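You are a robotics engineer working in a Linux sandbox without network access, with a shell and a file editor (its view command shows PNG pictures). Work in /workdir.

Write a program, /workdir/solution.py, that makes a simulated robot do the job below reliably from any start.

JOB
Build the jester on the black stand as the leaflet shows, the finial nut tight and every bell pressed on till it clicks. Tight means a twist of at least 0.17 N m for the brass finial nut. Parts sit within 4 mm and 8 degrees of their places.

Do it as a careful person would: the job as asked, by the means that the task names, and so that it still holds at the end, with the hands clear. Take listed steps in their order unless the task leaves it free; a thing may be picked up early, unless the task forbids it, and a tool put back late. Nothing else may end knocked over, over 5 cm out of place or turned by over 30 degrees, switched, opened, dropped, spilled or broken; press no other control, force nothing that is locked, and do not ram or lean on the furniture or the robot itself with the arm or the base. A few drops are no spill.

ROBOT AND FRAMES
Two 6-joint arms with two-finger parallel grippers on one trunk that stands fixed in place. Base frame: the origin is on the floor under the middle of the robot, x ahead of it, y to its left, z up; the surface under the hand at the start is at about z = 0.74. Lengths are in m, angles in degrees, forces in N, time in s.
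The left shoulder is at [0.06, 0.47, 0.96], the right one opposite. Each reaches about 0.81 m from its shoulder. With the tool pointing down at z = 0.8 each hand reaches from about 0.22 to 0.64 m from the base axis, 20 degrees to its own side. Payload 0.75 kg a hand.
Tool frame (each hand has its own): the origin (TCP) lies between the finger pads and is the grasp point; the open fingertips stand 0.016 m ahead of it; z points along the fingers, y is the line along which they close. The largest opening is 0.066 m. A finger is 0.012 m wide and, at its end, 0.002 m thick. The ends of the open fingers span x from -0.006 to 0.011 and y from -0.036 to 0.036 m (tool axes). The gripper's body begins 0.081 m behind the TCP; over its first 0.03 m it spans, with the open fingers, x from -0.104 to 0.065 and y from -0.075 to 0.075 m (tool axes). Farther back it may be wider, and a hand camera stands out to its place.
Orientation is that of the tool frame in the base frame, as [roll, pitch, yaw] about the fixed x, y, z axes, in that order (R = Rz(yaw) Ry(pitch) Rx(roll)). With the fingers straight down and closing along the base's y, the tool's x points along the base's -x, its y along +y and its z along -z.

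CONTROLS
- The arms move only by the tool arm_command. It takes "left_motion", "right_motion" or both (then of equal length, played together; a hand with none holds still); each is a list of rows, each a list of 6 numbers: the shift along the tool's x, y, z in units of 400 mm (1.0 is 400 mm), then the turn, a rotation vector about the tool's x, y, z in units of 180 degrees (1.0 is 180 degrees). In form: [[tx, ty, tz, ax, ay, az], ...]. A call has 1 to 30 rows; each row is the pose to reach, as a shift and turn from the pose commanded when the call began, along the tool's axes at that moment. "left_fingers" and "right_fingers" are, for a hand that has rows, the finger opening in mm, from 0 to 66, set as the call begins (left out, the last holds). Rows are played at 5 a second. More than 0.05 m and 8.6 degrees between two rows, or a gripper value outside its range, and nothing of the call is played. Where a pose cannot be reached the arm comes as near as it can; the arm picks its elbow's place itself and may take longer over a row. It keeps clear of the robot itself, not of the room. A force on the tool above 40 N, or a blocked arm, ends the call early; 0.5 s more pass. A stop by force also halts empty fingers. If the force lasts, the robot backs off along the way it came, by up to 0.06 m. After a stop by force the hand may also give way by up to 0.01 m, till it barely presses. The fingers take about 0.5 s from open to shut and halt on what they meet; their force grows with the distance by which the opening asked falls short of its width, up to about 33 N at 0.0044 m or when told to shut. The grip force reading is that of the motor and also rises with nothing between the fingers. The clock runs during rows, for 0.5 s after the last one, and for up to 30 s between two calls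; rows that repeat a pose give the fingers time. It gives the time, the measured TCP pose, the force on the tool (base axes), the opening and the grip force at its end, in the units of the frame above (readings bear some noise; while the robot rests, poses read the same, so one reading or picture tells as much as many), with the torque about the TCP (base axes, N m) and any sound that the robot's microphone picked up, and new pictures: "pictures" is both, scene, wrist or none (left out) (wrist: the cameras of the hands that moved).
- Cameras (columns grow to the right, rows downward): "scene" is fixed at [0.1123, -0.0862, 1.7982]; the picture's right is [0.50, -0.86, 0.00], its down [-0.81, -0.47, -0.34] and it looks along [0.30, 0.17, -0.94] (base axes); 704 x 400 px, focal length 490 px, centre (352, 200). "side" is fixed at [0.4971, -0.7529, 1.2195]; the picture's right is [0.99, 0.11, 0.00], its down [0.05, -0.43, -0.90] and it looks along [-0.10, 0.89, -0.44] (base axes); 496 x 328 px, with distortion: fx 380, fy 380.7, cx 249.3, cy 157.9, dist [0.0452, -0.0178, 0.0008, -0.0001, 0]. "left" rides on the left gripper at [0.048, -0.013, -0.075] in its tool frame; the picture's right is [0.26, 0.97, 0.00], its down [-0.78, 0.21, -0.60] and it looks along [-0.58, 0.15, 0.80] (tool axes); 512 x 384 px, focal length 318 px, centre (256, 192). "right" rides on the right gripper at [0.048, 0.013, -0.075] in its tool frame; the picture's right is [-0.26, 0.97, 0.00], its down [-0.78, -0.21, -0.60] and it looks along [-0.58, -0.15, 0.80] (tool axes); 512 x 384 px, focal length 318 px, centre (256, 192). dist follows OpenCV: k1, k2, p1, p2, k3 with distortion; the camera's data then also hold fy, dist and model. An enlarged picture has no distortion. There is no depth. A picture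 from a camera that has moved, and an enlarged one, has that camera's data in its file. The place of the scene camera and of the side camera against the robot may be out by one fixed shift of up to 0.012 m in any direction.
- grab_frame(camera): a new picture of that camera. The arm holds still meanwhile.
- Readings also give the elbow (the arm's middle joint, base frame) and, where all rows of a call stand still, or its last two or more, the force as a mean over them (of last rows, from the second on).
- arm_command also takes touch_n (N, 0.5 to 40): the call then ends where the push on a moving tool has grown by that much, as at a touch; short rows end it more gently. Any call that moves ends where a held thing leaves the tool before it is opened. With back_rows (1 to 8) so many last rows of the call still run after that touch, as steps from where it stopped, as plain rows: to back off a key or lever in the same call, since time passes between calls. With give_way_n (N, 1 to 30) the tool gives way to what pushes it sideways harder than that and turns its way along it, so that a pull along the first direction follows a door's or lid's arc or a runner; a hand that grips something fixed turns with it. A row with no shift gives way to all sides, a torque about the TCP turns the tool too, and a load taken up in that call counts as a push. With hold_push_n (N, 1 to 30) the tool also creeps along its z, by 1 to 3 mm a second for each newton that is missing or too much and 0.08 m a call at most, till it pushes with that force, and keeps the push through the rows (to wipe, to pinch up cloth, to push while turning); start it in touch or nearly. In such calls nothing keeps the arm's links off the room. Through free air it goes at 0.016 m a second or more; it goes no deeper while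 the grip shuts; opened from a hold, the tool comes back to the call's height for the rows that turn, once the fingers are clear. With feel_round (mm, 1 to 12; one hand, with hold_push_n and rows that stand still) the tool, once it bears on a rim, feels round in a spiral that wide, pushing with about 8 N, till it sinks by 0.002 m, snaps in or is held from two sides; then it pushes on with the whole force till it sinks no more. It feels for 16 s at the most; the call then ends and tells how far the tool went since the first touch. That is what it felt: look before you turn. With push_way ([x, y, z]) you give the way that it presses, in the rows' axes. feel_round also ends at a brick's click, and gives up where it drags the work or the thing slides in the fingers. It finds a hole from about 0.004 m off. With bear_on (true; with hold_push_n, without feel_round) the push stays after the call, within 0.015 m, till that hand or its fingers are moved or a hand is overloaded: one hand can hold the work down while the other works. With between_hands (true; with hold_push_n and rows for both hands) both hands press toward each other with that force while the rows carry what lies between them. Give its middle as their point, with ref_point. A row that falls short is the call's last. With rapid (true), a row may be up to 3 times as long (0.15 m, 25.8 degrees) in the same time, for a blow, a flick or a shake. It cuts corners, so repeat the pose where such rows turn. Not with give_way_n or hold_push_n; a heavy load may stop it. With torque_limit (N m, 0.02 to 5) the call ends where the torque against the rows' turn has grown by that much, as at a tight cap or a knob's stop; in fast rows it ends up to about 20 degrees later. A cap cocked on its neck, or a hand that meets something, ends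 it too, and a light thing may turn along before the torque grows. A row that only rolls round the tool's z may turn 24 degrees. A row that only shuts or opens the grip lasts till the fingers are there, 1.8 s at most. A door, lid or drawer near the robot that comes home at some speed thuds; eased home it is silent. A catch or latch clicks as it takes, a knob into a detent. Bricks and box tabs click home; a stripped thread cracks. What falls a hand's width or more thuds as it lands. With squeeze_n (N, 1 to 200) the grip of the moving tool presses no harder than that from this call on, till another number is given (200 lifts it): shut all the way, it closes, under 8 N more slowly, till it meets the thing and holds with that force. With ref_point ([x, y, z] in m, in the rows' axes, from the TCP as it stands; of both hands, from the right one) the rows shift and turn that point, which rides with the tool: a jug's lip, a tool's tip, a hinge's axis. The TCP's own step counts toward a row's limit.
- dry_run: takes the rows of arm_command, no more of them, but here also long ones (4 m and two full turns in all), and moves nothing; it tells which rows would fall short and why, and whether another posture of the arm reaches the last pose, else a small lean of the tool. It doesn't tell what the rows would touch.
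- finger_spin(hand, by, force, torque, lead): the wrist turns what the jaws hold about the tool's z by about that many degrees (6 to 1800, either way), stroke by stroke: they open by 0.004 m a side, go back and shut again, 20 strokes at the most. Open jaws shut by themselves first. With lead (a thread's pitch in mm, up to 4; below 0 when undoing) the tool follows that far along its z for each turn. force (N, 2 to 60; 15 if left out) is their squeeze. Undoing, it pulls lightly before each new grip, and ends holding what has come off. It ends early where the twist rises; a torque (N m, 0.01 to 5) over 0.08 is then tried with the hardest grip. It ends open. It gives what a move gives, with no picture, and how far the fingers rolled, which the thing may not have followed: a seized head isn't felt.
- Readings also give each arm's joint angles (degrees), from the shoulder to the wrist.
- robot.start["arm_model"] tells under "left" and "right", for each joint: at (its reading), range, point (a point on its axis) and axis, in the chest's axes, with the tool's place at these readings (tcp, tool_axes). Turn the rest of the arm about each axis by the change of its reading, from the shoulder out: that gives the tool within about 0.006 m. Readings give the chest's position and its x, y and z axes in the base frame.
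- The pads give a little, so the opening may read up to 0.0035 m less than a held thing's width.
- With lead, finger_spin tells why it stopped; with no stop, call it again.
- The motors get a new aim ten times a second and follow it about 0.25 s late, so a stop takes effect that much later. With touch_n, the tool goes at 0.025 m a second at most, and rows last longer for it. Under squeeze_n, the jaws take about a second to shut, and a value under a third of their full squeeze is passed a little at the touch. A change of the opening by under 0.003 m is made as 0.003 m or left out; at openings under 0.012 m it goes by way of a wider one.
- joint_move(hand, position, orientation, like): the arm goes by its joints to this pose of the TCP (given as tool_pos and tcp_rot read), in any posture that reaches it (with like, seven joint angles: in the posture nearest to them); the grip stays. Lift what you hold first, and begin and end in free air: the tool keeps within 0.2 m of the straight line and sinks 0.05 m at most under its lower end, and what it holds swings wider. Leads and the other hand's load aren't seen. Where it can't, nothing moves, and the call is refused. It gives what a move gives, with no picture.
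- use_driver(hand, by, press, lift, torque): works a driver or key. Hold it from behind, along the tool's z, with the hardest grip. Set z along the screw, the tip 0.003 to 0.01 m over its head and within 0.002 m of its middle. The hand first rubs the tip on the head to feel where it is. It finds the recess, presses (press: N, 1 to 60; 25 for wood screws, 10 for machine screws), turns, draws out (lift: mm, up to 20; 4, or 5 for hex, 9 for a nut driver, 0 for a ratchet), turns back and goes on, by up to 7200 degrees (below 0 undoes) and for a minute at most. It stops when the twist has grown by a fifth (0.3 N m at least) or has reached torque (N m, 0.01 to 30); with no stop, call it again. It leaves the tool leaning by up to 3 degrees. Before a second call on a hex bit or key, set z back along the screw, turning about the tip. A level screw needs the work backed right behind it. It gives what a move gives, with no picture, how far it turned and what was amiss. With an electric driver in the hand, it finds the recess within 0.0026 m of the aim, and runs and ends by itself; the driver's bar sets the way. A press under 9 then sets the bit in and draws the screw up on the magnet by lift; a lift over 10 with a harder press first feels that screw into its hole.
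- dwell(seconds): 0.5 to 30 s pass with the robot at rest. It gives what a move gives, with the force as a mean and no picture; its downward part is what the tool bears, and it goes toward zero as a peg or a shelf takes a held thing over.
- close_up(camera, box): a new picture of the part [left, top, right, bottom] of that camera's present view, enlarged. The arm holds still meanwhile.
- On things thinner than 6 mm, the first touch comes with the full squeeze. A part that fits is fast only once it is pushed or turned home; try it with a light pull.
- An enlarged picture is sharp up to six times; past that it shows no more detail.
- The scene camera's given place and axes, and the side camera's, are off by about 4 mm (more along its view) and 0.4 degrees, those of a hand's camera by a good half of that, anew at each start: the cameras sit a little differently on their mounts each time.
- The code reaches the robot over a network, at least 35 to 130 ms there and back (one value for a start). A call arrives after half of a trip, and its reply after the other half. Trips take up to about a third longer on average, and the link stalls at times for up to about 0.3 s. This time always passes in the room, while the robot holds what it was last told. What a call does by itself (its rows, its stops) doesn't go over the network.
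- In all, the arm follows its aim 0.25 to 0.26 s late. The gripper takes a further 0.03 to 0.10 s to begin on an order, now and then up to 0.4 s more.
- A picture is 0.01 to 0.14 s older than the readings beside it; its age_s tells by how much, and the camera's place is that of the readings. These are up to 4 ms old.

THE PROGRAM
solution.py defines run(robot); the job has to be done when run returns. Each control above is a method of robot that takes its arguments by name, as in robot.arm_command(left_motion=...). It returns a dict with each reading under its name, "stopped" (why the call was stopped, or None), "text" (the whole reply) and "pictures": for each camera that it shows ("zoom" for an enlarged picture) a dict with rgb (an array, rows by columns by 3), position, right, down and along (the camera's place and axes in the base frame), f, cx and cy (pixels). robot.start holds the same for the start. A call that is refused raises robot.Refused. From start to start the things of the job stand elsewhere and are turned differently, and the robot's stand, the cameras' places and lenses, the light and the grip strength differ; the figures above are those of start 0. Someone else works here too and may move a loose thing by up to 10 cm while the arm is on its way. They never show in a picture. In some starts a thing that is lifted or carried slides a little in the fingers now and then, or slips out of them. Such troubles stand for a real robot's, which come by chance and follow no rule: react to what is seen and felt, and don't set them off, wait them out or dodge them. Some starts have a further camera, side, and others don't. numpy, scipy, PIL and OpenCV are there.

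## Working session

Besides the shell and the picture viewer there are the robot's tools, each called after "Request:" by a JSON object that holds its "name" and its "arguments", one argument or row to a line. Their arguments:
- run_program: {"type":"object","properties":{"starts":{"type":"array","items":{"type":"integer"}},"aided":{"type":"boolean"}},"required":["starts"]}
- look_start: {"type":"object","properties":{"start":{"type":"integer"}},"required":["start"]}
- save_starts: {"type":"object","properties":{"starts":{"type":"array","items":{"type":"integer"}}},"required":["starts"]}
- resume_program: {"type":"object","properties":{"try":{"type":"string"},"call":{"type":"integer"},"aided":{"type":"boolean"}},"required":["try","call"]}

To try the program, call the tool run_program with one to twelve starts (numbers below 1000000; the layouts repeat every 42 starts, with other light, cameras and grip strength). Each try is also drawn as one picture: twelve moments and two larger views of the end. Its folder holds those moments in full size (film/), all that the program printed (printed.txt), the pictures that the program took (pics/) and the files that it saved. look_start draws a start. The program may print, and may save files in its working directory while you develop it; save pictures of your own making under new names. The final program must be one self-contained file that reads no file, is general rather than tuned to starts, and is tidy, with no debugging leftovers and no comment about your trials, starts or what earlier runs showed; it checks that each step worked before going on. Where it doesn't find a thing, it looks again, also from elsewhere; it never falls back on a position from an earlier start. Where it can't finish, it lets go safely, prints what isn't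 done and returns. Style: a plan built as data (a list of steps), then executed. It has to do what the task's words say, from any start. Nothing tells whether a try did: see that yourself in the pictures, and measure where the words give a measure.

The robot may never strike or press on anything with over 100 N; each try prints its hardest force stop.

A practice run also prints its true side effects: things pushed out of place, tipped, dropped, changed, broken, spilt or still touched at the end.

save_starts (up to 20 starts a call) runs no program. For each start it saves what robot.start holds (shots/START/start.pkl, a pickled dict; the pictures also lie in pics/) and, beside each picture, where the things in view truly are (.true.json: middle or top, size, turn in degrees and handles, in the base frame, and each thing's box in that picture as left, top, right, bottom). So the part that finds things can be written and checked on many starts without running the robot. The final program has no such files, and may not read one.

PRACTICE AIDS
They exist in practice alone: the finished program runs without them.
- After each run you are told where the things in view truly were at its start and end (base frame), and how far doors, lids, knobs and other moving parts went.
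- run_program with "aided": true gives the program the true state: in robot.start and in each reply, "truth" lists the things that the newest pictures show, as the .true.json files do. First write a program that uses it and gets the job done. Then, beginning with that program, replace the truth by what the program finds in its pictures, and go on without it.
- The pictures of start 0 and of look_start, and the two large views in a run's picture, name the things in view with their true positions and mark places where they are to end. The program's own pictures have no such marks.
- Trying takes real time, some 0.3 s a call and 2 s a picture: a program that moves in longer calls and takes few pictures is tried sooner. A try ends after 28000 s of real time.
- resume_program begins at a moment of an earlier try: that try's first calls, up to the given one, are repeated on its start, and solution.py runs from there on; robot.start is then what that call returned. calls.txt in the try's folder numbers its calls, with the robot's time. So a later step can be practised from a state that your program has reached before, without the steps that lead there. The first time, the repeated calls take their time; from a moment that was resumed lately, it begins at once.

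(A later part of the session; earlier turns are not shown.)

```bash
cd /workdir && wc -l src/*.py && cat src/a_geometry.py src/b_shapes.py
```

```text
   120 src/a_geometry.py
   313 src/b_shapes.py
   118 src/c_chain.py
   196 src/d_picture.py
   151 src/e_fit.py
   174 src/f_arm.py
   228 src/g_bench.py
   172 src/h_search.py
   162 src/i_handling.py
    92 src/j_survey.py
   194 src/k_hands.py
   272 src/l_fitting.py
   119 src/m_nut.py
   160 src/n_plan.py
  2471 total
"""Builds the jester on its stand, step by step as the leaflet shows."""
import contextlib
import functools
import itertools
from dataclasses import dataclass

import cv2
import numpy as np
from numpy.linalg import norm
from scipy.interpolate import CubicSpline
from scipy.ndimage import gaussian_filter1d, median_filter
from scipy.spatial import cKDTree
from scipy.spatial.transform import Rotation

MM = 1e-3
DEG = np.pi / 180
X, Y, Z = np.eye(3)
TABLE_Z = 0.740
MAT_Z = 0.749
MAT_HALF = np.array([0.16, 0.40])
FULLY_OPEN = 0.066


class Setback(Exception):
    """An attempt did not work; the step may be tried again."""


class NoWay(Setback):
    """No free way was found for an arm, so it has not moved."""


# ---------------------------------------------------------------- frames

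def unit(v):
    v = np.asarray(v, float)
    return v / np.maximum(norm(v, axis=-1, keepdims=True), 1e-12)


def dot(a, b):
    return np.einsum('...i,...i', a, b)


def frame(rotvec=(0, 0, 0), origin=(0, 0, 0)):
    """4 x 4 frames from rotation vectors and origins; both may be stacks."""
    rotvec, origin = np.broadcast_arrays(np.asarray(rotvec, float), np.asarray(origin, float))
    lead = rotvec.shape[:-1]
    out = np.zeros(lead + (4, 4))
    out[..., :3, :3] = Rotation.from_rotvec(rotvec.reshape(-1, 3).copy()).as_matrix().reshape(lead + (3, 3))
    out[..., :3, 3] = origin
    out[..., 3, 3] = 1
    return out


def axes(x, y, z, origin):
    columns = np.stack(np.broadcast_arrays(x, y, z, origin), -1)
    return np.concatenate([columns, np.broadcast_to([0, 0, 0, 1.], columns.shape[:-2] + (1, 4))], -2)


def shift(by):
    return axes(X, Y, Z, np.asarray(by, float))


def turn(axis, angle):
    return frame(np.multiply.outer(angle, axis))


def inverse(pose):
    return np.linalg.inv(pose)


def origin(pose):
    return pose[..., :3, 3]


def swing(pose, vectors):
    return vectors @ np.swapaxes(pose[..., :3, :3], -1, -2)


def carry(pose, points):
    points = np.asarray(points, float)
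    return swing(pose, points) + (origin(pose) if points.ndim == 1 else origin(pose)[..., None, :])


def rotvec_of(pose):
    return Rotation.from_matrix(pose[..., :3, :3].reshape(-1, 3, 3)).as_rotvec().reshape(pose.shape[:-2] + (3,))


def gap(start, end):
    """Shift and turn (outer axes, about the frame's own origin) that lead from start to end."""
    return np.concatenate([origin(end) - origin(start), rotvec_of(end @ inverse(start))], -1)


def nudged(pose, step):
    """The converse of gap."""
    step = np.asarray(step, float)
    out = frame(step[..., 3:]) @ pose
    out[..., :3, 3] = origin(pose) + step[..., :3]
    return out


def spread(metres, degrees):
    """Covariance of a pose from the standard deviations of its shift and turn."""
    return np.diag(np.r_[np.broadcast_to(metres, 3), np.broadcast_to(degrees, 3) * DEG] ** 2)


def azimuth(v):
    return np.arctan2(v[..., 1], v[..., 0])


def wrapped(value, period=2 * np.pi):
    return (value + period / 2) % period - period / 2


def lattice(*ranges):
    return np.array(list(itertools.product(*ranges)), float)


def tool_axes(heading, tilt, roll=0.):
    """Fingers down, leaning by tilt toward the heading, then rolled about themselves."""
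    return turn(Z, heading) @ turn(Y, np.pi - np.asarray(tilt)) @ turn(Z, roll)


# ---------------------------------------------------------------- shapes

ANY, PURPLE, YELLOW, RED, GREEN, WHITE, DARK, WOOD, SILVER = PAINTS = range(9)


def polygon(radii, count):
    """Points round a closed outline whose corners lie at equal angles."""
    angles = np.linspace(0, 2 * np.pi, len(radii) + 1)
    corners = np.append(radii, radii[0]) * np.exp(1j * angles)
    return np.interp(np.arange(count) * 2 * np.pi / count, angles, corners)


def square(side):
    return [side / 2, side / 2 ** 0.5] * 4


def loft(sections, paints, count=32, at=(0, 0)):
    """Level outlines (radius or corner radii, height; in mm), and the paint between each two."""
    rings = []
    for radii, height in sections:
        flat = polygon(radii if np.ndim(radii) else [radii] * count, count) + complex(*at)
        rings.append(np.stack([flat.real, flat.imag, np.full(count, height)], -1))
    return np.array(rings) * MM, paints


def bar(sections, paint=DARK):
    """A closed run of rectangles (height, x from, x to, y from, y to; in mm)."""
    rings = [[(x1, y0, z), (x1, y1, z), (x0, y1, z), (x0, y0, z)] for z, x0, x1, y0, y1 in sections]
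    ends = [0.99 * np.mean(ring, 0) + 0.01 * np.array(ring) for ring in (rings[0], rings[-1])]
    return np.array(ends[:1] + rings + ends[1:]) * MM, paint


def subdivided(counts):
    """For items cut into so many pieces: each piece's item, and the share of it at the piece's middle."""
    item = np.repeat(np.arange(len(counts)), counts)
    return item, (np.arange(len(item)) - (np.cumsum(counts) - counts)[item] + 0.5) / counts[item]


class Shape:
    """A painted surface of four-cornered faces, with points along its edges and all over its skin."""

    def __init__(self, *lofts, grain=2 * MM, middle=None):
        quads, paints, neighbours = [], [], []
        for rings, paint in lofts:
            ahead = np.roll(rings, -1, 1)
            faces = np.stack([rings[:-1], ahead[:-1], ahead[1:], rings[1:]], 2)
            index = sum(map(len, quads)) + np.arange(faces[..., 0, 0].size).reshape(faces.shape[:2])
            neighbours.append(np.stack([np.roll(index, -1, 1), np.r_[index[1:], index[-1:]]], -1).reshape(-1, 2))
            paints.append(np.array([np.broadcast_to(p, index.shape[1]) for p in
                                    (paint if isinstance(paint, list) else [paint] * len(index))]).ravel())
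            quads.append(faces.reshape(-1, 4, 3))
        self.quads, self.paints = np.concatenate(quads), np.concatenate(paints)
        a, b, c, d = np.moveaxis(self.quads, 1, 0)
        self.normals = unit(np.cross(c - a, d - b))
        self.middle = (a.min(0) + c.max(0)) / 2 if middle is None else middle
        self.radius = norm(self.quads - self.middle, axis=-1).max()

        starts, runs = np.r_[b, c], np.r_[c - b, d - c]
        lengths = norm(runs, axis=1)
        counts = (lengths / (0.7 * grain)).astype(int) + 1
        edge, share = subdivided(counts)
        self.points, self.runs = starts[edge] + share[:, None] * runs[edge], (runs / counts[:, None])[edge]
        self.sides = np.stack([np.tile(np.arange(len(a)), 2), np.concatenate(neighbours).T.ravel()], -1)[edge]
        self.marked = ((dot(*self.normals[self.sides.T]) < np.cos(28 * DEG))
                       | np.not_equal(*self.paints[self.sides.T]))

        face, u = subdivided((np.maximum(norm(b - a, axis=1), norm(c - d, axis=1)) * 2 / grain).astype(int) + 1)
        low, high = a[face] + u[:, None] * (b - a)[face], d[face] + u[:, None] * (c - d)[face]
        strip, v = subdivided((norm(high - low, axis=1) * 2 / grain).astype(int) + 1)
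        skin = low[strip] + v[:, None] * (high - low)[strip]
        kept = sparse(skin, grain)
        self.skin, self.skin_faces = skin[kept], face[strip[kept]]


def sparse(points, grain):
    """The numbers of some of the points, about a grain apart."""
    return np.unique(np.round(points / grain) @ [1, 1e3, 1e6], return_index=True)[1]


def thinned(points, grain):
    return points[sparse(points, grain)]


def ring_of(radius, count, first=0.):
    angles = first + np.arange(count) * 2 * np.pi / count
    return radius * np.stack([np.cos(angles), np.sin(angles)], -1)


def bored(sections, paints, count=32):
    """A loft with the square hole for the post through it."""
    ends = [(square(8.4), sections[k][1]) for k in (0, -1)]
    return loft(ends[:1] + sections + ends[::-1], [ANY] + paints + [DARK], count)


def dots(radius):
    return [loft([(1.8, 4), (1.8, 4.02), (0.01, 4.02)], WHITE, 8, at) for at in ring_of(radius, 8)]


def pin(x, y, z):
    return loft([(2.3, z), (2.3, z + 3.2), (1.2, z + PIN_LENGTH), (0.01, z + PIN_LENGTH)], ANY, 12, (x, y))


def ruff_shape():
    rim, field = [58, 42.1, 76, 42.1] * 4, [55.15, 39.4, 70.55, 39.4] * 4
    plate = bored([(rim, 0), (rim, 4), (field, 4), (15, 4), (15, 14.6), (11, 16)], [YELLOW] * 2 + [PURPLE] * 4)
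    return Shape(plate, *dots(39), *[pin(*at) for at in RUFF_PINS])


def frill_shape():
    rim = [45, 29.1] * 8
    return Shape(bored([(rim, 0), (rim, 4), (13, 4), (13, 11.6), (9.5, 13)], [YELLOW] * 5), *dots(30.4))


def head_shape():
    heights = np.linspace(0, 56, 15)
    radii = CubicSpline(np.linspace(0, 56, 7), [12.7, 23.15, 26.55, 27.87, 27.7, 26.35, 24])(heights)
    face = np.where(abs(wrapped(np.arange(0.5, 48) * 7.5 - 45, 360)) < 97.5, WHITE, DARK)
    return Shape(bored(list(zip(radii, heights)), [face] * 14 + [np.where(face == WHITE, WHITE, ANY)], 48))


def crown_shape():
    band = bored([(29.4, 0), (29.5, 2.5), (30.1, 18.2), (30.2, 20.4), (28.6, 22)], [YELLOW, ANY, YELLOW, RED, RED], 48)
    hole = [(square(8.5), 22.02), (square(8.4), 22.02), (0.01, 22.02)]
    return Shape(band, *[loft(hole, [RED, DARK], 8, at) for at in ring_of(CROWN_HOLE[0], 4)])


def nut_shape():
    sections = [(0.01, 0), (11.3, 0), (12.5, 2.2), (12.5, 13.7), (4.8, 17.3), (6.5, 21.6), (4, 25.7), (0.01, 26.8)]
    return Shape(loft(sections, YELLOW), grain=1.5 * MM)


def bell_shape(radius, middle, paint, slits=()):
    """slits: the headings of the dark slits across its top."""
    def arc(start, end, count, rise=0.):
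        return [((radius + rise) * np.cos(a), middle + (radius + rise) * np.sin(a)) for a in np.linspace(start, end, count)]

    body = arc(np.arcsin((4.6 - middle) / radius), -0.06, 5) + [(radius + 0.55, middle)] + arc(0.06, 1.57, 9)
    slit = np.array([[(x, -0.4, z), (x, 0.4, z)] for x, z in arc(34 * DEG, 146 * DEG, 11, 0.15)]) * MM
    return Shape(loft([(0.01, 4), (2.5, 0), (6.25, 0), (6.25, 4)] + body, paint, 24),
                 *[(carry(turn(Z, heading * DEG), slit), DARK) for heading in slits], grain=1.5 * MM, middle=middle * MM * Z)


def horn_line(u):
    """Middle, direction and radius (mm) of a horn, from its foot (0) to its tip (8)."""
    knots = [(0, 0, 3.45, 8.4), (0.5, 0, 11.5, 8.6), (3.8, 0, 20.7, 8.3), (9.25, 0, 29.05, 7.65), (17.25, 0, 35.5, 7.05),
             (25.4, 0, 40.5, 6.45), (33.15, 0, 45.75, 5.85), (38.15, 0, 52.55, 5), (38.85, 0, 58.5, 4.65)]
    line = CubicSpline(range(9), knots, bc_type=((1, [0, 0, 8.5, 0]), (1, [0, 0, 6.5, -0.4])))
    return line(u)[:, :3], unit(line(u, 1)[:, :3]), line(u)[:, 3]


def horn_shape(paint):
    middles, ways, radii = horn_line(np.linspace(0, 8, 25))
    rings = middles[:, None] + radii[:, None, None] * (ring_of(1, 20) @ np.stack([np.cross(Y, ways), 0 * ways + Y], 1))
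    tenon = loft([(0.01, -TENON), (square(5.6), -TENON), (square(8.1), 3 - TENON), (square(8.1), 0)], WOOD, 8)
    bands = [loft([(0.01, low), (radius, low), (radius, high), (0.01, high)], YELLOW, 20, (x, 0))
             for x, radius, low, high in ((0, 8.4, 0, 3.45), (HORN_PIN[0], 5.45, 58.5, HORN_PIN[2]))]
    return Shape((rings * MM, paint), tenon, *bands, pin(*HORN_PIN), grain=1.5 * MM)


def stand_shape():
    foot = loft([(70, 0), (70, 12), (60, 15), (24.3, 17.3), (19.8, 29), (22, 37), (22, 38), (square(8), 38)], DARK, 48)
    post = loft([(square(8), 38), (square(8), 141), (square(5.6), 144), (0.01, 144)], YELLOW, 8)
    return Shape(foot, post, loft([(2.9, 144), (2.9, 154.4), (1.9, 156), (0.01, 156)], YELLOW, 16))


def rack_shape():
    socket = [(square(11), 24), (square(10.6), 24.02), (square(8.6), 23.6), (0.01, 23.6)]
    return Shape(bar([(z, -50, 50, -110, 110) for z in (0, 24)], WOOD),
                 *[loft(socket, [WOOD, ANY, DARK], 8, (0, y)) for y in (-84, -28, 28, 84)], grain=3 * MM)


def leaflet_shape():
    """With its prop; only the foot of the page is painted, as the hands' cameras see little more."""
    sections = [(height, 0.577 * height, 155, -210, 210) for height in (0, 60, 260)]
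    return Shape(bar(sections, [ANY, (ANY, ANY, WHITE, ANY), ANY, ANY]), grain=6 * MM)


def finger_shape(sides, opening=0):
    """One finger or both; only the edges of the front part are exact, so only those are kept."""
    rim = [(-1.4, 16), (8.4, 16), (20, -37.5), (28, -42), (31, -50), (24, -72), (-20, -72), (-25, -50), (-22, -37.5)]
    slot = [(2.1, -1.6), (2.2, -1.6), (9, -37.5), (11, -43), (19, -50), (19, -53), (-13, -53), (-13, -50), (-12, -37.5)]
    inner, outer = [7, 5.75, -0.1], [26, 22.7, 1.9]
    rings = np.array([[(x, opening / 2 + np.interp(z, [-72, -37.5, 16], depths), z) for x, z in outline]
                      for outline, depths in ((rim, inner), (rim, outer), (slot, outer), (slot, inner), (rim, inner),
                                              (rim, np.add(inner, 0.01)))])
    shape = Shape(*[(rings[:, ::side] * [MM, side * MM, MM], DARK) for side in sides], grain=3 * MM)
    front = shape.points[:, 2] > -26 * MM
    shape.points, shape.runs, shape.sides, shape.marked = (
        values[front] for values in (shape.points, shape.runs, shape.sides, shape.marked))
    shape.skin = np.r_[shape.points, thinned(shape.skin, 7 * MM)]
    return shape


POST_TOP = 156
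PIN_LENGTH = 4.8
TENON = 18.3
RUFF_PINS = np.c_[ring_of(57, 4, 45 * DEG), [4] * 4]
CROWN_HOLE = np.array([22, 0, 22])
HORN_PIN = np.array([38.85, 0, 60.2])
FINGERS = {side: finger_shape([side]) for side in (1, -1)}
OPEN = finger_shape((1, -1), 66.4)
FINGERTIP = np.array([3.3, 0, 16]) * MM
PALM = Shape(bar([(-101, -19, 27, -76, 76), (-74, -19, 27, -76, 76)]),
             bar([(-94, 27, 66, -26, 26), (-72, 42, 62, -26, 26)]),
             bar([(-136, -39, 14, -18, 18), (-86, -39, 14, -18, 18)]),
             bar([(-140, -80, -39, -22, 22), (-120, -108, -39, -22, 22), (-96, -98, -90, -22, 22)]),
             loft([(1, -235), (38, -225), (38, -136), (1, -136)], DARK, 8), grain=12 * MM)
HAND = np.r_[finger_shape((1, -1), 16).skin, finger_shape((1, -1), 30).skin, PALM.skin]
FOREARM = Shape(bar([(-30, -20, 290, -35, 35), (30, -20, 290, -35, 35)]), grain=25 * MM)


# ---------------------------------------------------------------- kinds of things and how they are held

@dataclass
class Grasps:
    """Tool frames in a thing's own, each with the width held, the opening for going round it, and a cost."""
    frame: np.ndarray
    width: np.ndarray
    opening: np.ndarray
    cost: np.ndarray

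    def __getitem__(self, which):
        return Grasps(self.frame[which], self.width[which], self.opening[which], self.cost[which])


@dataclass(eq=False)
class Kind:
    """clarity: the share of its edges that a good close picture shows; lean: how far it may lie tilted;
    makeshifts: grasps that only serve to get it out of an awkward place."""
    name: str
    shape: Shape
    paint: int
    symmetry: int
    clarity: float
    lean: int = 0
    grasps: Grasps = None
    makeshifts: Grasps = None


@dataclass(eq=False)
class Thing:
    """host: the thing on which it has been fitted; lay: its pose when it was last picked up."""
    kind: Kind
    pose: np.ndarray
    host: 'Thing' = None
    lay: np.ndarray = None
    tries: int = 0

    @property
    def body(self):
        return self.kind.shape, self.pose

    @property
    def middle(self):
        return carry(self.pose, self.kind.shape.middle)


def round_grasps(width, height, floor, headings=range(0, 360, 15), lean_cost=2.5):
    """Grasps across a round body at a height, the fingertips staying above the floor (mm); then those from the side."""
    heading, pitch = lattice(headings, np.r_[np.arange(-52.5, 53, 7.5), -125, -100, -75, 75, 100, 125]).T * DEG
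    from_above = abs(pitch) < 1
    beyond = np.minimum((height - floor - 5 * abs(np.sin(pitch))) / np.cos(pitch), height - floor)
    beyond = np.where(from_above, beyond, 0.6 * (height - floor)) * MM
    frames = shift(height * MM * Z) @ tool_axes(heading, pitch) @ shift(beyond[:, None] * Z - FINGERTIP)
    widths = np.full(len(frames), width * MM)
    costs = np.where(from_above, lean_cost * (pitch - 0.1) ** 2, 14)
    grasps = Grasps(frames, widths, np.minimum(widths + 10 * MM, FULLY_OPEN), costs)
    return grasps[from_above], grasps[~from_above]


def horn_grasps(places, skews, depths, slack):
    """Across the horn at places along it, so many degrees askew, the fingertips so many mm past its middle."""
    line, _, girths = horn_line(np.linspace(0, 8, 31))
    line, girths = np.r_[line, np.outer([-3, -7, -11, -15], Z)], np.r_[girths, [4.7] * 4]
    roll, pitch, flip = lattice(range(0, 360, 12), range(-60, 61, 10), [0, 180]).T * DEG
    found = []
    for u, skew, depth in itertools.product(places, skews, depths):
        (middle,), (way,), (radius,) = horn_line([u]) if u > 0 else ([-11 * Z], [Z], [4.1])
        tips = (axes(way, Y, np.cross(way, Y), middle * MM) @ turn(X, roll) @ tool_axes(skew * DEG, pitch, flip)
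                @ shift((depth - 2.5 * abs(np.sin(pitch)))[:, None] * MM * Z))
        x, y, z = np.moveaxis(carry(inverse(tips), line * MM), -1, 0) / MM
        outside = np.hypot(np.maximum(z, 0), np.maximum(abs(x) - 5 + 0.3 * np.minimum(z, 0), 0))
        bulge = abs(y) + np.sqrt(np.maximum(girths ** 2 - outside ** 2, 0)) + 0.1 * np.minimum(z + 5, 0)
        excess = np.maximum(np.where(outside < girths, bulge, 0).max(1) - radius, 0)
        costs = pitch ** 2 + 0.5 * excess + 0.08 * (u - 2.8) ** 2 + ((5 - depth) / 3) ** 2
        columns = tips @ shift(-FINGERTIP), 0 * costs + 2 * MM * radius, 2 * MM * (radius + excess + slack), costs
        found.append([column[excess < 1.3 + 0.2 * abs(skew)] for column in columns])
    return Grasps(*map(np.concatenate, zip(*found)))


HORN_GRASPS = (horn_grasps(np.arange(0.8, 6.1, 0.75), [0], [5], 4),
               horn_grasps([-1, 0.7, 1.6, 2.5, 3.4, 4.3, 5.2, 6.1, 7], [-36, -18, 0, 18, 36], [3, 0.5], 2.2))
ROUND = 24
CLEAR_OF_NOSE = [*range(0, 91, 15), *range(180, 271, 15)]
LEAFLET = Kind('leaflet', leaflet_shape(), WHITE, 1, 0.6)
RACK = Kind('rack', rack_shape(), WOOD, 2, 0.7)
STAND = Kind('stand', stand_shape(), DARK, 4, 0.62)
RUFF = Kind('ruff', ruff_shape(), PURPLE, 4, 0.36, 5, *round_grasps(30, 11, 5.5))
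FRILL = Kind('frill', frill_shape(), YELLOW, 4, 0.55, 10, *round_grasps(26, 9.5, 5.2))
HEAD = Kind('head', head_shape(), WHITE, 1, 0.6, 120, *round_grasps(55.6, 31, 20, CLEAR_OF_NOSE))
CROWN = Kind('crown', crown_shape(), RED, 4, 0.4, 10, *round_grasps(59.6, 12, 4))
NUT = Kind('nut', nut_shape(), YELLOW, ROUND, 0.52, 120, *round_grasps(25, 9, 3))
SILVER_BELL = Kind('silver bell', bell_shape(9.5, 12.15, SILVER), SILVER, ROUND, 0.46, 120,
                   *round_grasps(19, 12.2, 5.5, lean_cost=6))
GOLD_BELL = Kind('gold bell', bell_shape(8.5, 11.3, YELLOW), YELLOW, ROUND, 0.5, 120,
                 *round_grasps(17, 11.3, 5, lean_cost=6))
RED_HORN = Kind('red horn', horn_shape(RED), RED, 1, 0.6, 150, *HORN_GRASPS)
GREEN_HORN = Kind('green horn', horn_shape(GREEN), GREEN, 1, 0.52, 150, *HORN_GRASPS)
HORNS, BELLS = (RED_HORN, GREEN_HORN), (SILVER_BELL, GOLD_BELL)
SLIT_BELLS = {SILVER_BELL: bell_shape(9.5, 12.15, SILVER, (0, 90)), GOLD_BELL: bell_shape(8.5, 11.3, YELLOW, (0, 90))}
STOCK = [RACK, LEAFLET, STAND, RUFF, FRILL, CROWN, HEAD, *HORNS * 2, NUT] + [GOLD_BELL] * 4 + [SILVER_BELL] * 4
```

```bash
cd /workdir && cat src/d_picture.py src/e_fit.py
```

```text
# ---------------------------------------------------------------- pictures and the mat's grid

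GRID_PITCH = 0.05
GRID_LINES = (np.array([-150.5, -100, -50, 0, 50, 100, 150.5]) * MM,
              np.r_[-390.8, np.arange(-350, 351, 50), 390.2] * MM)
MAT_COLOUR = np.array([110., 126., 126.])


def stated_pose(data):
    pose = axes(data['right'], data['down'], data['along'], data['position'])
    return frame(rotvec_of(pose), origin(pose))


def sample(image, uv):
    """Bilinear samples of an image at a stack of pixel places; nothing outside."""
    flat = np.clip(uv.reshape(-1, 2), -9, 9999).astype(np.float32)
    rows = np.resize(flat, (len(flat) // 1024 + 1, 1024, 2))
    values = cv2.remap(image, rows, None, cv2.INTER_LINEAR)
    return values.reshape((-1,) + image.shape[2:])[:len(flat)].reshape(uv.shape[:-1] + image.shape[2:])


def ramp(value, low, high):
    return np.clip((value - low) / (high - low), 0, 1)


def likenesses(colours):
    """For each paint, how well these colours go with it (0 to 1)."""
    if not colours.size:
        return np.zeros((len(PAINTS),) + colours.shape[:-1])
    hue, depth, light = np.moveaxis(cv2.cvtColor(colours, cv2.COLOR_RGB2HSV), -1, 0)

    def tint(middle, half, least):
        return ramp(abs(wrapped(hue - middle, 360)), 1.5 * half, half) * ramp(depth, least - 0.12, least)

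    pale = ramp(depth, 0.36, 0.26)
    return np.array([np.ones_like(hue), tint(272, 22, 0.3), tint(47, 14, 0.58), tint(353, 14, 0.42),
                     tint(148, 22, 0.42), pale * ramp(light, 95, 135), ramp(light, 110, 70),
                     tint(36, 13, 0.25) * ramp(depth, 0.75, 0.62), ramp(depth, 0.6, 0.45) * ramp(light, 15, 45)])


class Picture:
    """A picture with its camera's pose, which may be out by slack; its colours are balanced by gain."""

    def __init__(self, data, pose, gain=1., slack=0.4 * MM):
        self.data, self.pose, self.slack = data, pose, slack
        self.rgb = (data['rgb'] * gain).astype(np.float32)
        self.focal = data['f']
        self.centre = np.array([data['cx'], data['cy']]) - 0.5
        self.size = np.array(self.rgb.shape[1::-1])
        self.hands = []
        self.blurs = {}

    def blurred(self, stride):
        level = round(2 * np.log2(stride))
        if level not in self.blurs:
            self.blurs[level] = cv2.GaussianBlur(self.rgb, (0, 0), 0.6 * 2 ** (level / 2))
        return self.blurs[level]

    def project(self, points):
        local = (points - origin(self.pose)) @ self.pose[:3, :3]
        return local[..., :2] / np.maximum(local[..., 2:], 1e-4) * self.focal + self.centre

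    def shows(self, uv, margin=2):
        return ((uv > margin) & (uv < self.size - 1 - margin)).all(-1)

    def local_rays(self, uv):
        return np.concatenate([(uv - self.centre) / self.focal, np.ones(uv.shape[:-1] + (1,))], -1)

    def on_level(self, uv, height):
        return on_level(self.pose, self.local_rays(uv), height)

    def pixels(self, stride):
        rows, columns = np.mgrid[0:self.size[1]:stride, 0:self.size[0]:stride]
        return np.stack([columns.ravel(), rows.ravel()], -1)

    def covered(self, bodies):
        """The pixels that show any of the (shape, pose) bodies, with a small margin."""
        mask = np.zeros(self.rgb.shape[:2], np.uint8)
        for shape, pose in bodies:
            corners = carry(pose, shape.quads[:, 0])
            corners = corners[carry(inverse(self.pose), corners)[:, 2] > 5 * MM]
            if len(corners):
                cv2.fillConvexPoly(mask, cv2.convexHull(np.round(self.project(corners)).astype(np.int32)), 1)
        return cv2.dilate(mask, np.ones((7, 7))) > 0

    def balance(self, places):
        """The gain that gives the mat its colour, if most of these places that are not hidden show it."""
        colours = sample(self.rgb, self.project(places))
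        return MAT_COLOUR / np.median(colours[colours[:, 1] > 0.6 * np.percentile(colours[colours[:, 1] > 0, 1], 75)], 0)

    def ground(self):
        """+1 where the picture has the mat's colour, -1 where it has the table's."""
        red, green, blue = np.moveaxis(cv2.GaussianBlur(self.rgb, (0, 0), 1.5) + 1, -1, 0)
        mat = (red < 1.08 * blue) & (blue < 1.45 * red) & (green ** 2 > 0.95 * red * blue) & (abs(green - 125) < 55)
        wood = (red > 1.25 * blue) & (red < 2.1 * blue) & (green > 95)
        return mat.astype(np.float32) - wood

    def grid_points(self, reach):
        """Middles of the thin light lines on the mat, and the direction across each."""
        width = max(1.3, 0.0005 * self.focal / reach)
        light = cv2.GaussianBlur(np.log(self.rgb.sum(2) + 10), (0, 0), width)
        dy, dx = np.gradient(light)
        (dxy, dxx), dyy = np.gradient(dx), np.gradient(dy, axis=0)
        angle = 0.5 * np.arctan2(-2 * dxy, dyy - dxx)
        split = np.hypot((dxx - dyy) / 2, dxy)
        curve = (dxx + dyy) / 2 - split - 1e-9
        offset = -(dx * np.cos(angle) + dy * np.sin(angle)) / curve
        on_mat = cv2.erode((self.ground() > 0).astype(np.uint8), np.ones((int(7 * width),) * 2), borderValue=0) > 0
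        strength = -curve * width ** 2
        floor = max(0.007, 3 * np.median(abs(strength[on_mat]))) if on_mat.any() else 1
        rows, columns = np.nonzero(on_mat & (abs(offset) < 0.55) & (strength > floor) & (split > -0.3 * curve))
        across = np.stack([np.cos(angle[rows, columns]), np.sin(angle[rows, columns])], -1)
        return np.stack([columns, rows], -1) + across * offset[rows, columns, None], across


def on_level(pose, local_rays, height):
    """Where rays from a camera meet a level plane."""
    rays, start = swing(pose, local_rays), origin(pose)[..., None, :]
    return start + rays * (height - start[..., 2:]) / np.minimum(rays[..., 2:], -1e-3)


def box_sum(image, size):
    return cv2.boxFilter(image, -1, size, normalize=False, borderType=cv2.BORDER_CONSTANT)


def find_mat(pictures):
    """The mat's frame as a fixed camera shows it, and the share of the mat that is seen."""
    cell = 4 * MM
    xs, ys = np.arange(0.15, 0.85, cell), np.arange(-0.8, 0.8, cell)
    ground = np.sign(sum(picture.ground() for picture in pictures))
    inner = tuple(int(n) | 1 for n in 2 * MAT_HALF[::-1] / cell)
    outer = tuple(n + 12 for n in inner)
    places = np.stack(np.broadcast_arrays(xs[:, None], ys, MAT_Z), -1)
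    found = []
    for yaw in np.arange(-8, 8.1, 0.5) * DEG:
        turned = carry(turn(Z, yaw), places)
        plan = sample(ground, pictures[0].project(turned))
        inside = box_sum(plan, inner)
        score = 3 * inside - 2 * box_sum(plan, outer)
        best = np.unravel_index(score.argmax(), score.shape)
        found.append((score[best], frame(yaw * Z, turned[best]), inside[best] / np.prod(inner)))
    return max(found, key=lambda f: f[0])[1:]


def grid_guess(picture, rays, along, pose):
    """A first camera pose over the mat (in its frame) when the given one may be several degrees out."""
    tilts = np.arange(-6, 6.1, 2)
    poses = nudged(pose, lattice([0], [0], [-0.006, 0.006], tilts * DEG, tilts * DEG, np.arange(-12, 12.1, 1.5) * DEG))
    stride = len(rays) // 700 + 1
    rays, along = rays[::stride], along[::stride]
    run = abs(on_level(pose, along, 0) - on_level(pose, rays, 0))
    family = np.stack([run[:, 0] < run[:, 1], run[:, 0] >= run[:, 1]], -1)
    waves = (np.exp(2j * np.pi / GRID_PITCH * on_level(poses, rays, 0)[..., :2]) * family).sum(1)
    best = abs(waves).sum(1).argmax()
    slides = (lattice([-1, 0, 1], [-1, 0, 1]) - np.angle(waves[best]) / (2 * np.pi)) * GRID_PITCH
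    pixels = picture.pixels(4)
    places = on_level(poses[best], picture.local_rays(pixels), 0)[:, :2]
    inside = (abs(places + slides[:, None]) < MAT_HALF).all(-1)
    agreement = inside @ sample(picture.ground(), pixels) - 2000 * norm(slides, axis=1)
    return shift(np.r_[slides[agreement.argmax()], 0]) @ poses[best]


def locate_on_grid(picture, mat, covariance):
    """The camera's pose as the mat's grid shows it, with its covariance; None if the grid doesn't tell."""
    start = pose = inverse(mat) @ picture.pose
    uv, across = picture.grid_points(1.2 * pose[2, 3])
    near = norm(on_level(pose, picture.local_rays(uv), 0) - origin(pose), axis=1) < min(0.55, 3.5 * pose[2, 3])
    if near.sum() < 150:
        return None
    uv, across = uv[near], across[near]
    rays, along = picture.local_rays(uv), picture.local_rays(uv + across[:, ::-1] * [-1, 1])
    beside = picture.local_rays(uv + across)
    if np.trace(covariance[3:, 3:]) > (1.2 * DEG) ** 2:
        pose = grid_guess(picture, rays, along, pose)
    prior = np.linalg.inv(100 * covariance)
    for tolerance in (6, 5, 4, 3, 2, 1.5, 1, 0.7, 0.5, 0.5):
        places = on_level(pose, rays, 0)
        run = abs(unit(on_level(pose, along, 0) - places))
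        normals = np.where(run[:, :1] < run[:, 1:2], X, Y)
        offs = [places[:, k, None] - GRID_LINES[k] for k in (0, 1)]
        offs = np.stack([o[np.arange(len(o)), abs(o).argmin(1)] for o in offs], -1)
        pixel = abs(dot(on_level(pose, beside, 0) - places, normals)) + 1e-6
        misses = dot(offs, normals[:, :2]) / pixel
        arms = places - origin(pose)
        pushes = normals - Z * (dot(arms, normals) / arms[:, 2])[:, None]
        slope = np.hstack([pushes, np.cross(arms, pushes)]) / pixel[:, None]
        usable = (run[:, :2].min(1) < 0.3) & (abs(places[:, :2]) < MAT_HALF).all(1)
        weights = usable / (1 + (misses / tolerance) ** 2) ** 2 / 0.8 ** 2
        normal = slope.T @ (slope * weights[:, None]) + prior
        pose = nudged(pose, np.linalg.solve(normal, prior @ gap(pose, start) - slope.T @ (weights * misses)))
    if (usable & (abs(misses) < 0.8)).sum() < max(120, 0.4 * len(uv)):
        return None
    to_room = np.kron(np.eye(2), mat[:3, :3])
    return mat @ pose, to_room @ np.linalg.inv(normal) @ to_room.T


# ---------------------------------------------------------------- fitting shapes to pictures

def nearest_faces(picture, bodies, uv):
    """Depth and paint of the nearest face of the (shape, pose) bodies at each pixel place."""
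    depths, paints = np.full(len(uv), np.inf), np.full(len(uv), -1)
    for shape, pose in bodies if len(uv) else ():
        local = inverse(picture.pose) @ pose
        middle = carry(local, shape.middle)
        rays = picture.local_rays(uv)
        near = np.nonzero(norm(np.cross(unit(rays), middle), axis=1) < shape.radius)[0]
        if not len(near):
            continue
        quads, normals = carry(local, shape.quads), swing(local, shape.normals)
        heights = dot(quads.mean(1), normals)
        faces = np.nonzero((heights < 0) & (quads[..., 2].min(1) > MM))[0]
        corners = quads[faces, :, :2] / quads[faces, :, 2:]
        (left, top), (right, bottom), (u, v) = corners.min(1).T, corners.max(1).T, rays[near, :2].T[..., None]
        ray, face = np.nonzero((u > left) & (u < right) & (v > top) & (v < bottom))
        ray, spokes, face = near[ray], corners[face] - rays[near[ray], None, :2], faces[face]
        ahead = np.roll(spokes, -1, 1)
        inside = (spokes[..., 0] * ahead[..., 1] < spokes[..., 1] * ahead[..., 0]).all(1)
        ray, face = ray[inside], face[inside]
        depth = heights[face] / np.minimum(dot(rays[ray], normals[face]), -1e-9)
        depth = np.clip(depth, quads[face, :, 2].min(1), quads[face, :, 2].max(1))
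        np.minimum.at(depths, ray, depth)
        first = depth == depths[ray]
        paints[ray[first]] = shape.paints[face[first]]
    return depths, paints


class Edges:
    """Where a picture shows edges near those that a shape at a pose would have."""

    def __init__(self, picture, shape, pose, others, reach):
        eye = carry(inverse(pose), origin(picture.pose))
        facing = (dot(shape.normals, eye - shape.quads.mean(1)) > 0)[shape.sides]
        keep = np.nonzero(facing.any(1) & (shape.marked | ~facing.all(1)))[0]
        points = carry(pose, shape.points[keep])
        depth = (points - origin(picture.pose)) @ picture.pose[:3, 2]
        uv = picture.project(points)
        run = picture.project(points + swing(pose, shape.runs[keep])) - uv
        across = unit(run[:, ::-1] * [-1, 1])
        outward = (facing[keep, :1].astype(int) - facing[keep, 1:]) * across * 0.1 * MM * picture.focal / depth[:, None]
        seen = picture.shows(uv, 3) & (depth > 0.02)
        bodies = [(shape, pose)] + others + picture.hands
        seen[seen] = nearest_faces(picture, bodies, (uv + outward)[seen])[0] > depth[seen] - 0.7 * MM
        keep, points, depth, self.uv, self.across = keep[seen], points[seen], depth[seen], uv[seen], across[seen]
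        self.index = keep
        self.pixel = norm(eye - shape.middle) / picture.focal
        self.lengths = norm(run[seen], axis=1) * self.pixel

        stride = max(1., reach / self.pixel / 16, 0.12 * MM / self.pixel)
        self.step = stride * self.pixel
        half = int(reach / self.step) + 4
        lines = self.uv[:, None] + self.across[:, None] * np.arange(-half, half + 1)[:, None] * stride
        colours = sample(picture.blurred(stride), lines + np.multiply.outer([-0.4, 0, 0.4], run[seen, None])).mean(0)
        change = norm(colours[:, 2:] - colours[:, :-2], axis=-1)
        before, here, after = change[:, :-2], change[:, 1:-1], change[:, 2:]
        peaks = (here > before) & (here >= after) & picture.shows(lines[:, 2:-2], 2 * stride)
        self.places = (np.arange(2 - half, half - 1) + peaks * (after - before)
                       / np.maximum(4 * here - 2 * before - 2 * after, 1e-6)) * self.step
        logs = np.log(colours + 12)
        contrast = ((logs[:, 3:-1] - logs[:, 1:-3]) ** 2).sum(-1)
        floor = 0.07 ** 2 + 20 * (np.percentile(contrast, 30) if contrast.size else 0)
        self.strengths = peaks * contrast ** 2 / (contrast ** 2 + min(floor, 0.2 ** 2) ** 2)
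        paints = np.where(facing[keep], shape.paints[shape.sides[keep]], ANY)
        likeness = likenesses(colours)
        rows = np.arange(len(keep))
        for side, part in enumerate((slice(0, -4), slice(4, None))):
            own, other = paints[:, side], paints[:, 1 - side]
            self.strengths *= 0.1 + 0.9 * likeness[np.where(own == WHITE, SILVER, own), rows, part]
            self.strengths *= 1 - 0.6 * likeness[other, rows, part] * ((own != other) & (other != ANY))[:, None]

        lateral = np.c_[self.across, -dot(self.across, picture.local_rays(self.uv)[:, :2])]
        pushes = swing(picture.pose, lateral) * (self.pixel * picture.focal / depth)[:, None]
        self.slopes = np.hstack([pushes, np.cross(points - origin(pose), pushes)])

    def support(self, moves, blur):
        """The length of edge that is borne out after each of many sets of moves across the edges."""
        if not len(self.uv):
            return np.zeros(len(moves))
        width = max(0.7, blur / self.step)
        field = np.minimum(gaussian_filter1d(self.strengths, width, mode='constant') * 2.5 * width, 1)
        field = np.pad(field, ((0, 0), (1, 1)))
        columns = np.clip(np.round(moves / self.step).astype(int) + field.shape[1] // 2, 0, field.shape[1] - 1)
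        return field[np.arange(len(field)), columns] @ self.lengths

    def pulls(self, moves, blur):
        """How well each edge is borne out after these moves, and how much farther it should go."""
        misses = self.places - moves[:, None]
        shares = self.strengths * np.exp(-0.5 * misses ** 2 / (blur ** 2 + (0.6 * self.step) ** 2))
        total = shares.sum(1)
        return np.minimum(total, 1), (shares * misses).sum(1) / (total + 1e-9)


@dataclass
class Fit:
    pose: np.ndarray
    covariance: np.ndarray
    share: float
    length: float

    @property
    def merit(self):
        return self.share * self.length


def fit(shape, pose, freedom, pictures, others=(), rounds=3):
    """The pose that best suits the pictures' edges; freedom's rows are the likely steps away from the given one."""
    size = len(freedom)
    state, slips = np.zeros(size), np.zeros((len(pictures), 2))
    span = np.sqrt(((freedom[:, None, :3] + np.cross(freedom[:, None, 3:], swing(pose, shape.skin[::20]))) ** 2)
                   .sum(0).max(1).mean())
    reach = np.clip(2.5 * span, 1.5 * MM, 14 * MM)
    for stage in range(rounds):
        views = [Edges(picture, shape, pose, list(others), reach) for picture in pictures]
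        slopes = []
        for k, (view, picture) in enumerate(zip(views, pictures)):
            slopes.append(np.zeros((len(view.uv), size + slips.size)))
            slopes[k][:, :size] = view.slopes @ freedom.T
            slopes[k][:, size + 2 * k:size + 2 * k + 2] = view.across * picture.slack
        step = np.r_[np.zeros(size), slips.ravel()]
        if stage == 0 and span > MM:
            draws = np.random.default_rng(0).normal(size=(min(800, 10 * 3 ** size), size))
            for scale in (1.1, 0.45, 0.2):
                trials = step[:size] + np.r_[[0 * state], draws] * scale
                marks = sum(v.support(trials @ s[:, :size].T, span * scale / 4) for v, s in zip(views, slopes))
                step[:size] = trials[np.argmax((marks + 1e-9) * np.exp(-0.01 * (trials ** 2).sum(1)))]
        for blur in np.geomspace(reach / 5, max(reach / 14, 0.2 * MM), 6):
            normal, pull = np.eye(len(step)), -step - np.r_[state, 0 * slips.ravel()]
            length = 0.
            for view, slope in zip(views, slopes):
                borne, misses = view.pulls(slope @ step, blur)
                length += borne @ view.lengths
                weights = borne * view.lengths / (2 * MM) / (blur ** 2 + (0.6 * view.step) ** 2)
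                normal, pull = normal + slope.T @ (slope * weights[:, None]), pull + slope.T @ (weights * misses)
            step += np.linalg.solve(normal, pull)
        pose, state, slips = nudged(pose, step[:size] @ freedom), state + step[:size], step[size:]
        reach = max(reach / 3, 1.2 * MM)
    covariance = freedom.T @ np.linalg.inv(normal)[:size, :size] @ freedom
    return Fit(pose, covariance, length / (sum(view.lengths.sum() for view in views) + 5 * MM), length)


def free(metres, degrees, pose=np.eye(4), about=(0, 0, 0)):
    """Likely steps: along and about a frame's axes, the turns centred this far from the fitted origin."""
    ways = pose[:3, :3].T
    steps = np.block([[ways, np.zeros((3, 3))], [np.cross(about, ways), ways]])
    sizes = np.r_[np.broadcast_to(metres, 3), np.broadcast_to(degrees, 3) * DEG]
    return (steps * sizes[:, None])[sizes > 0]
```

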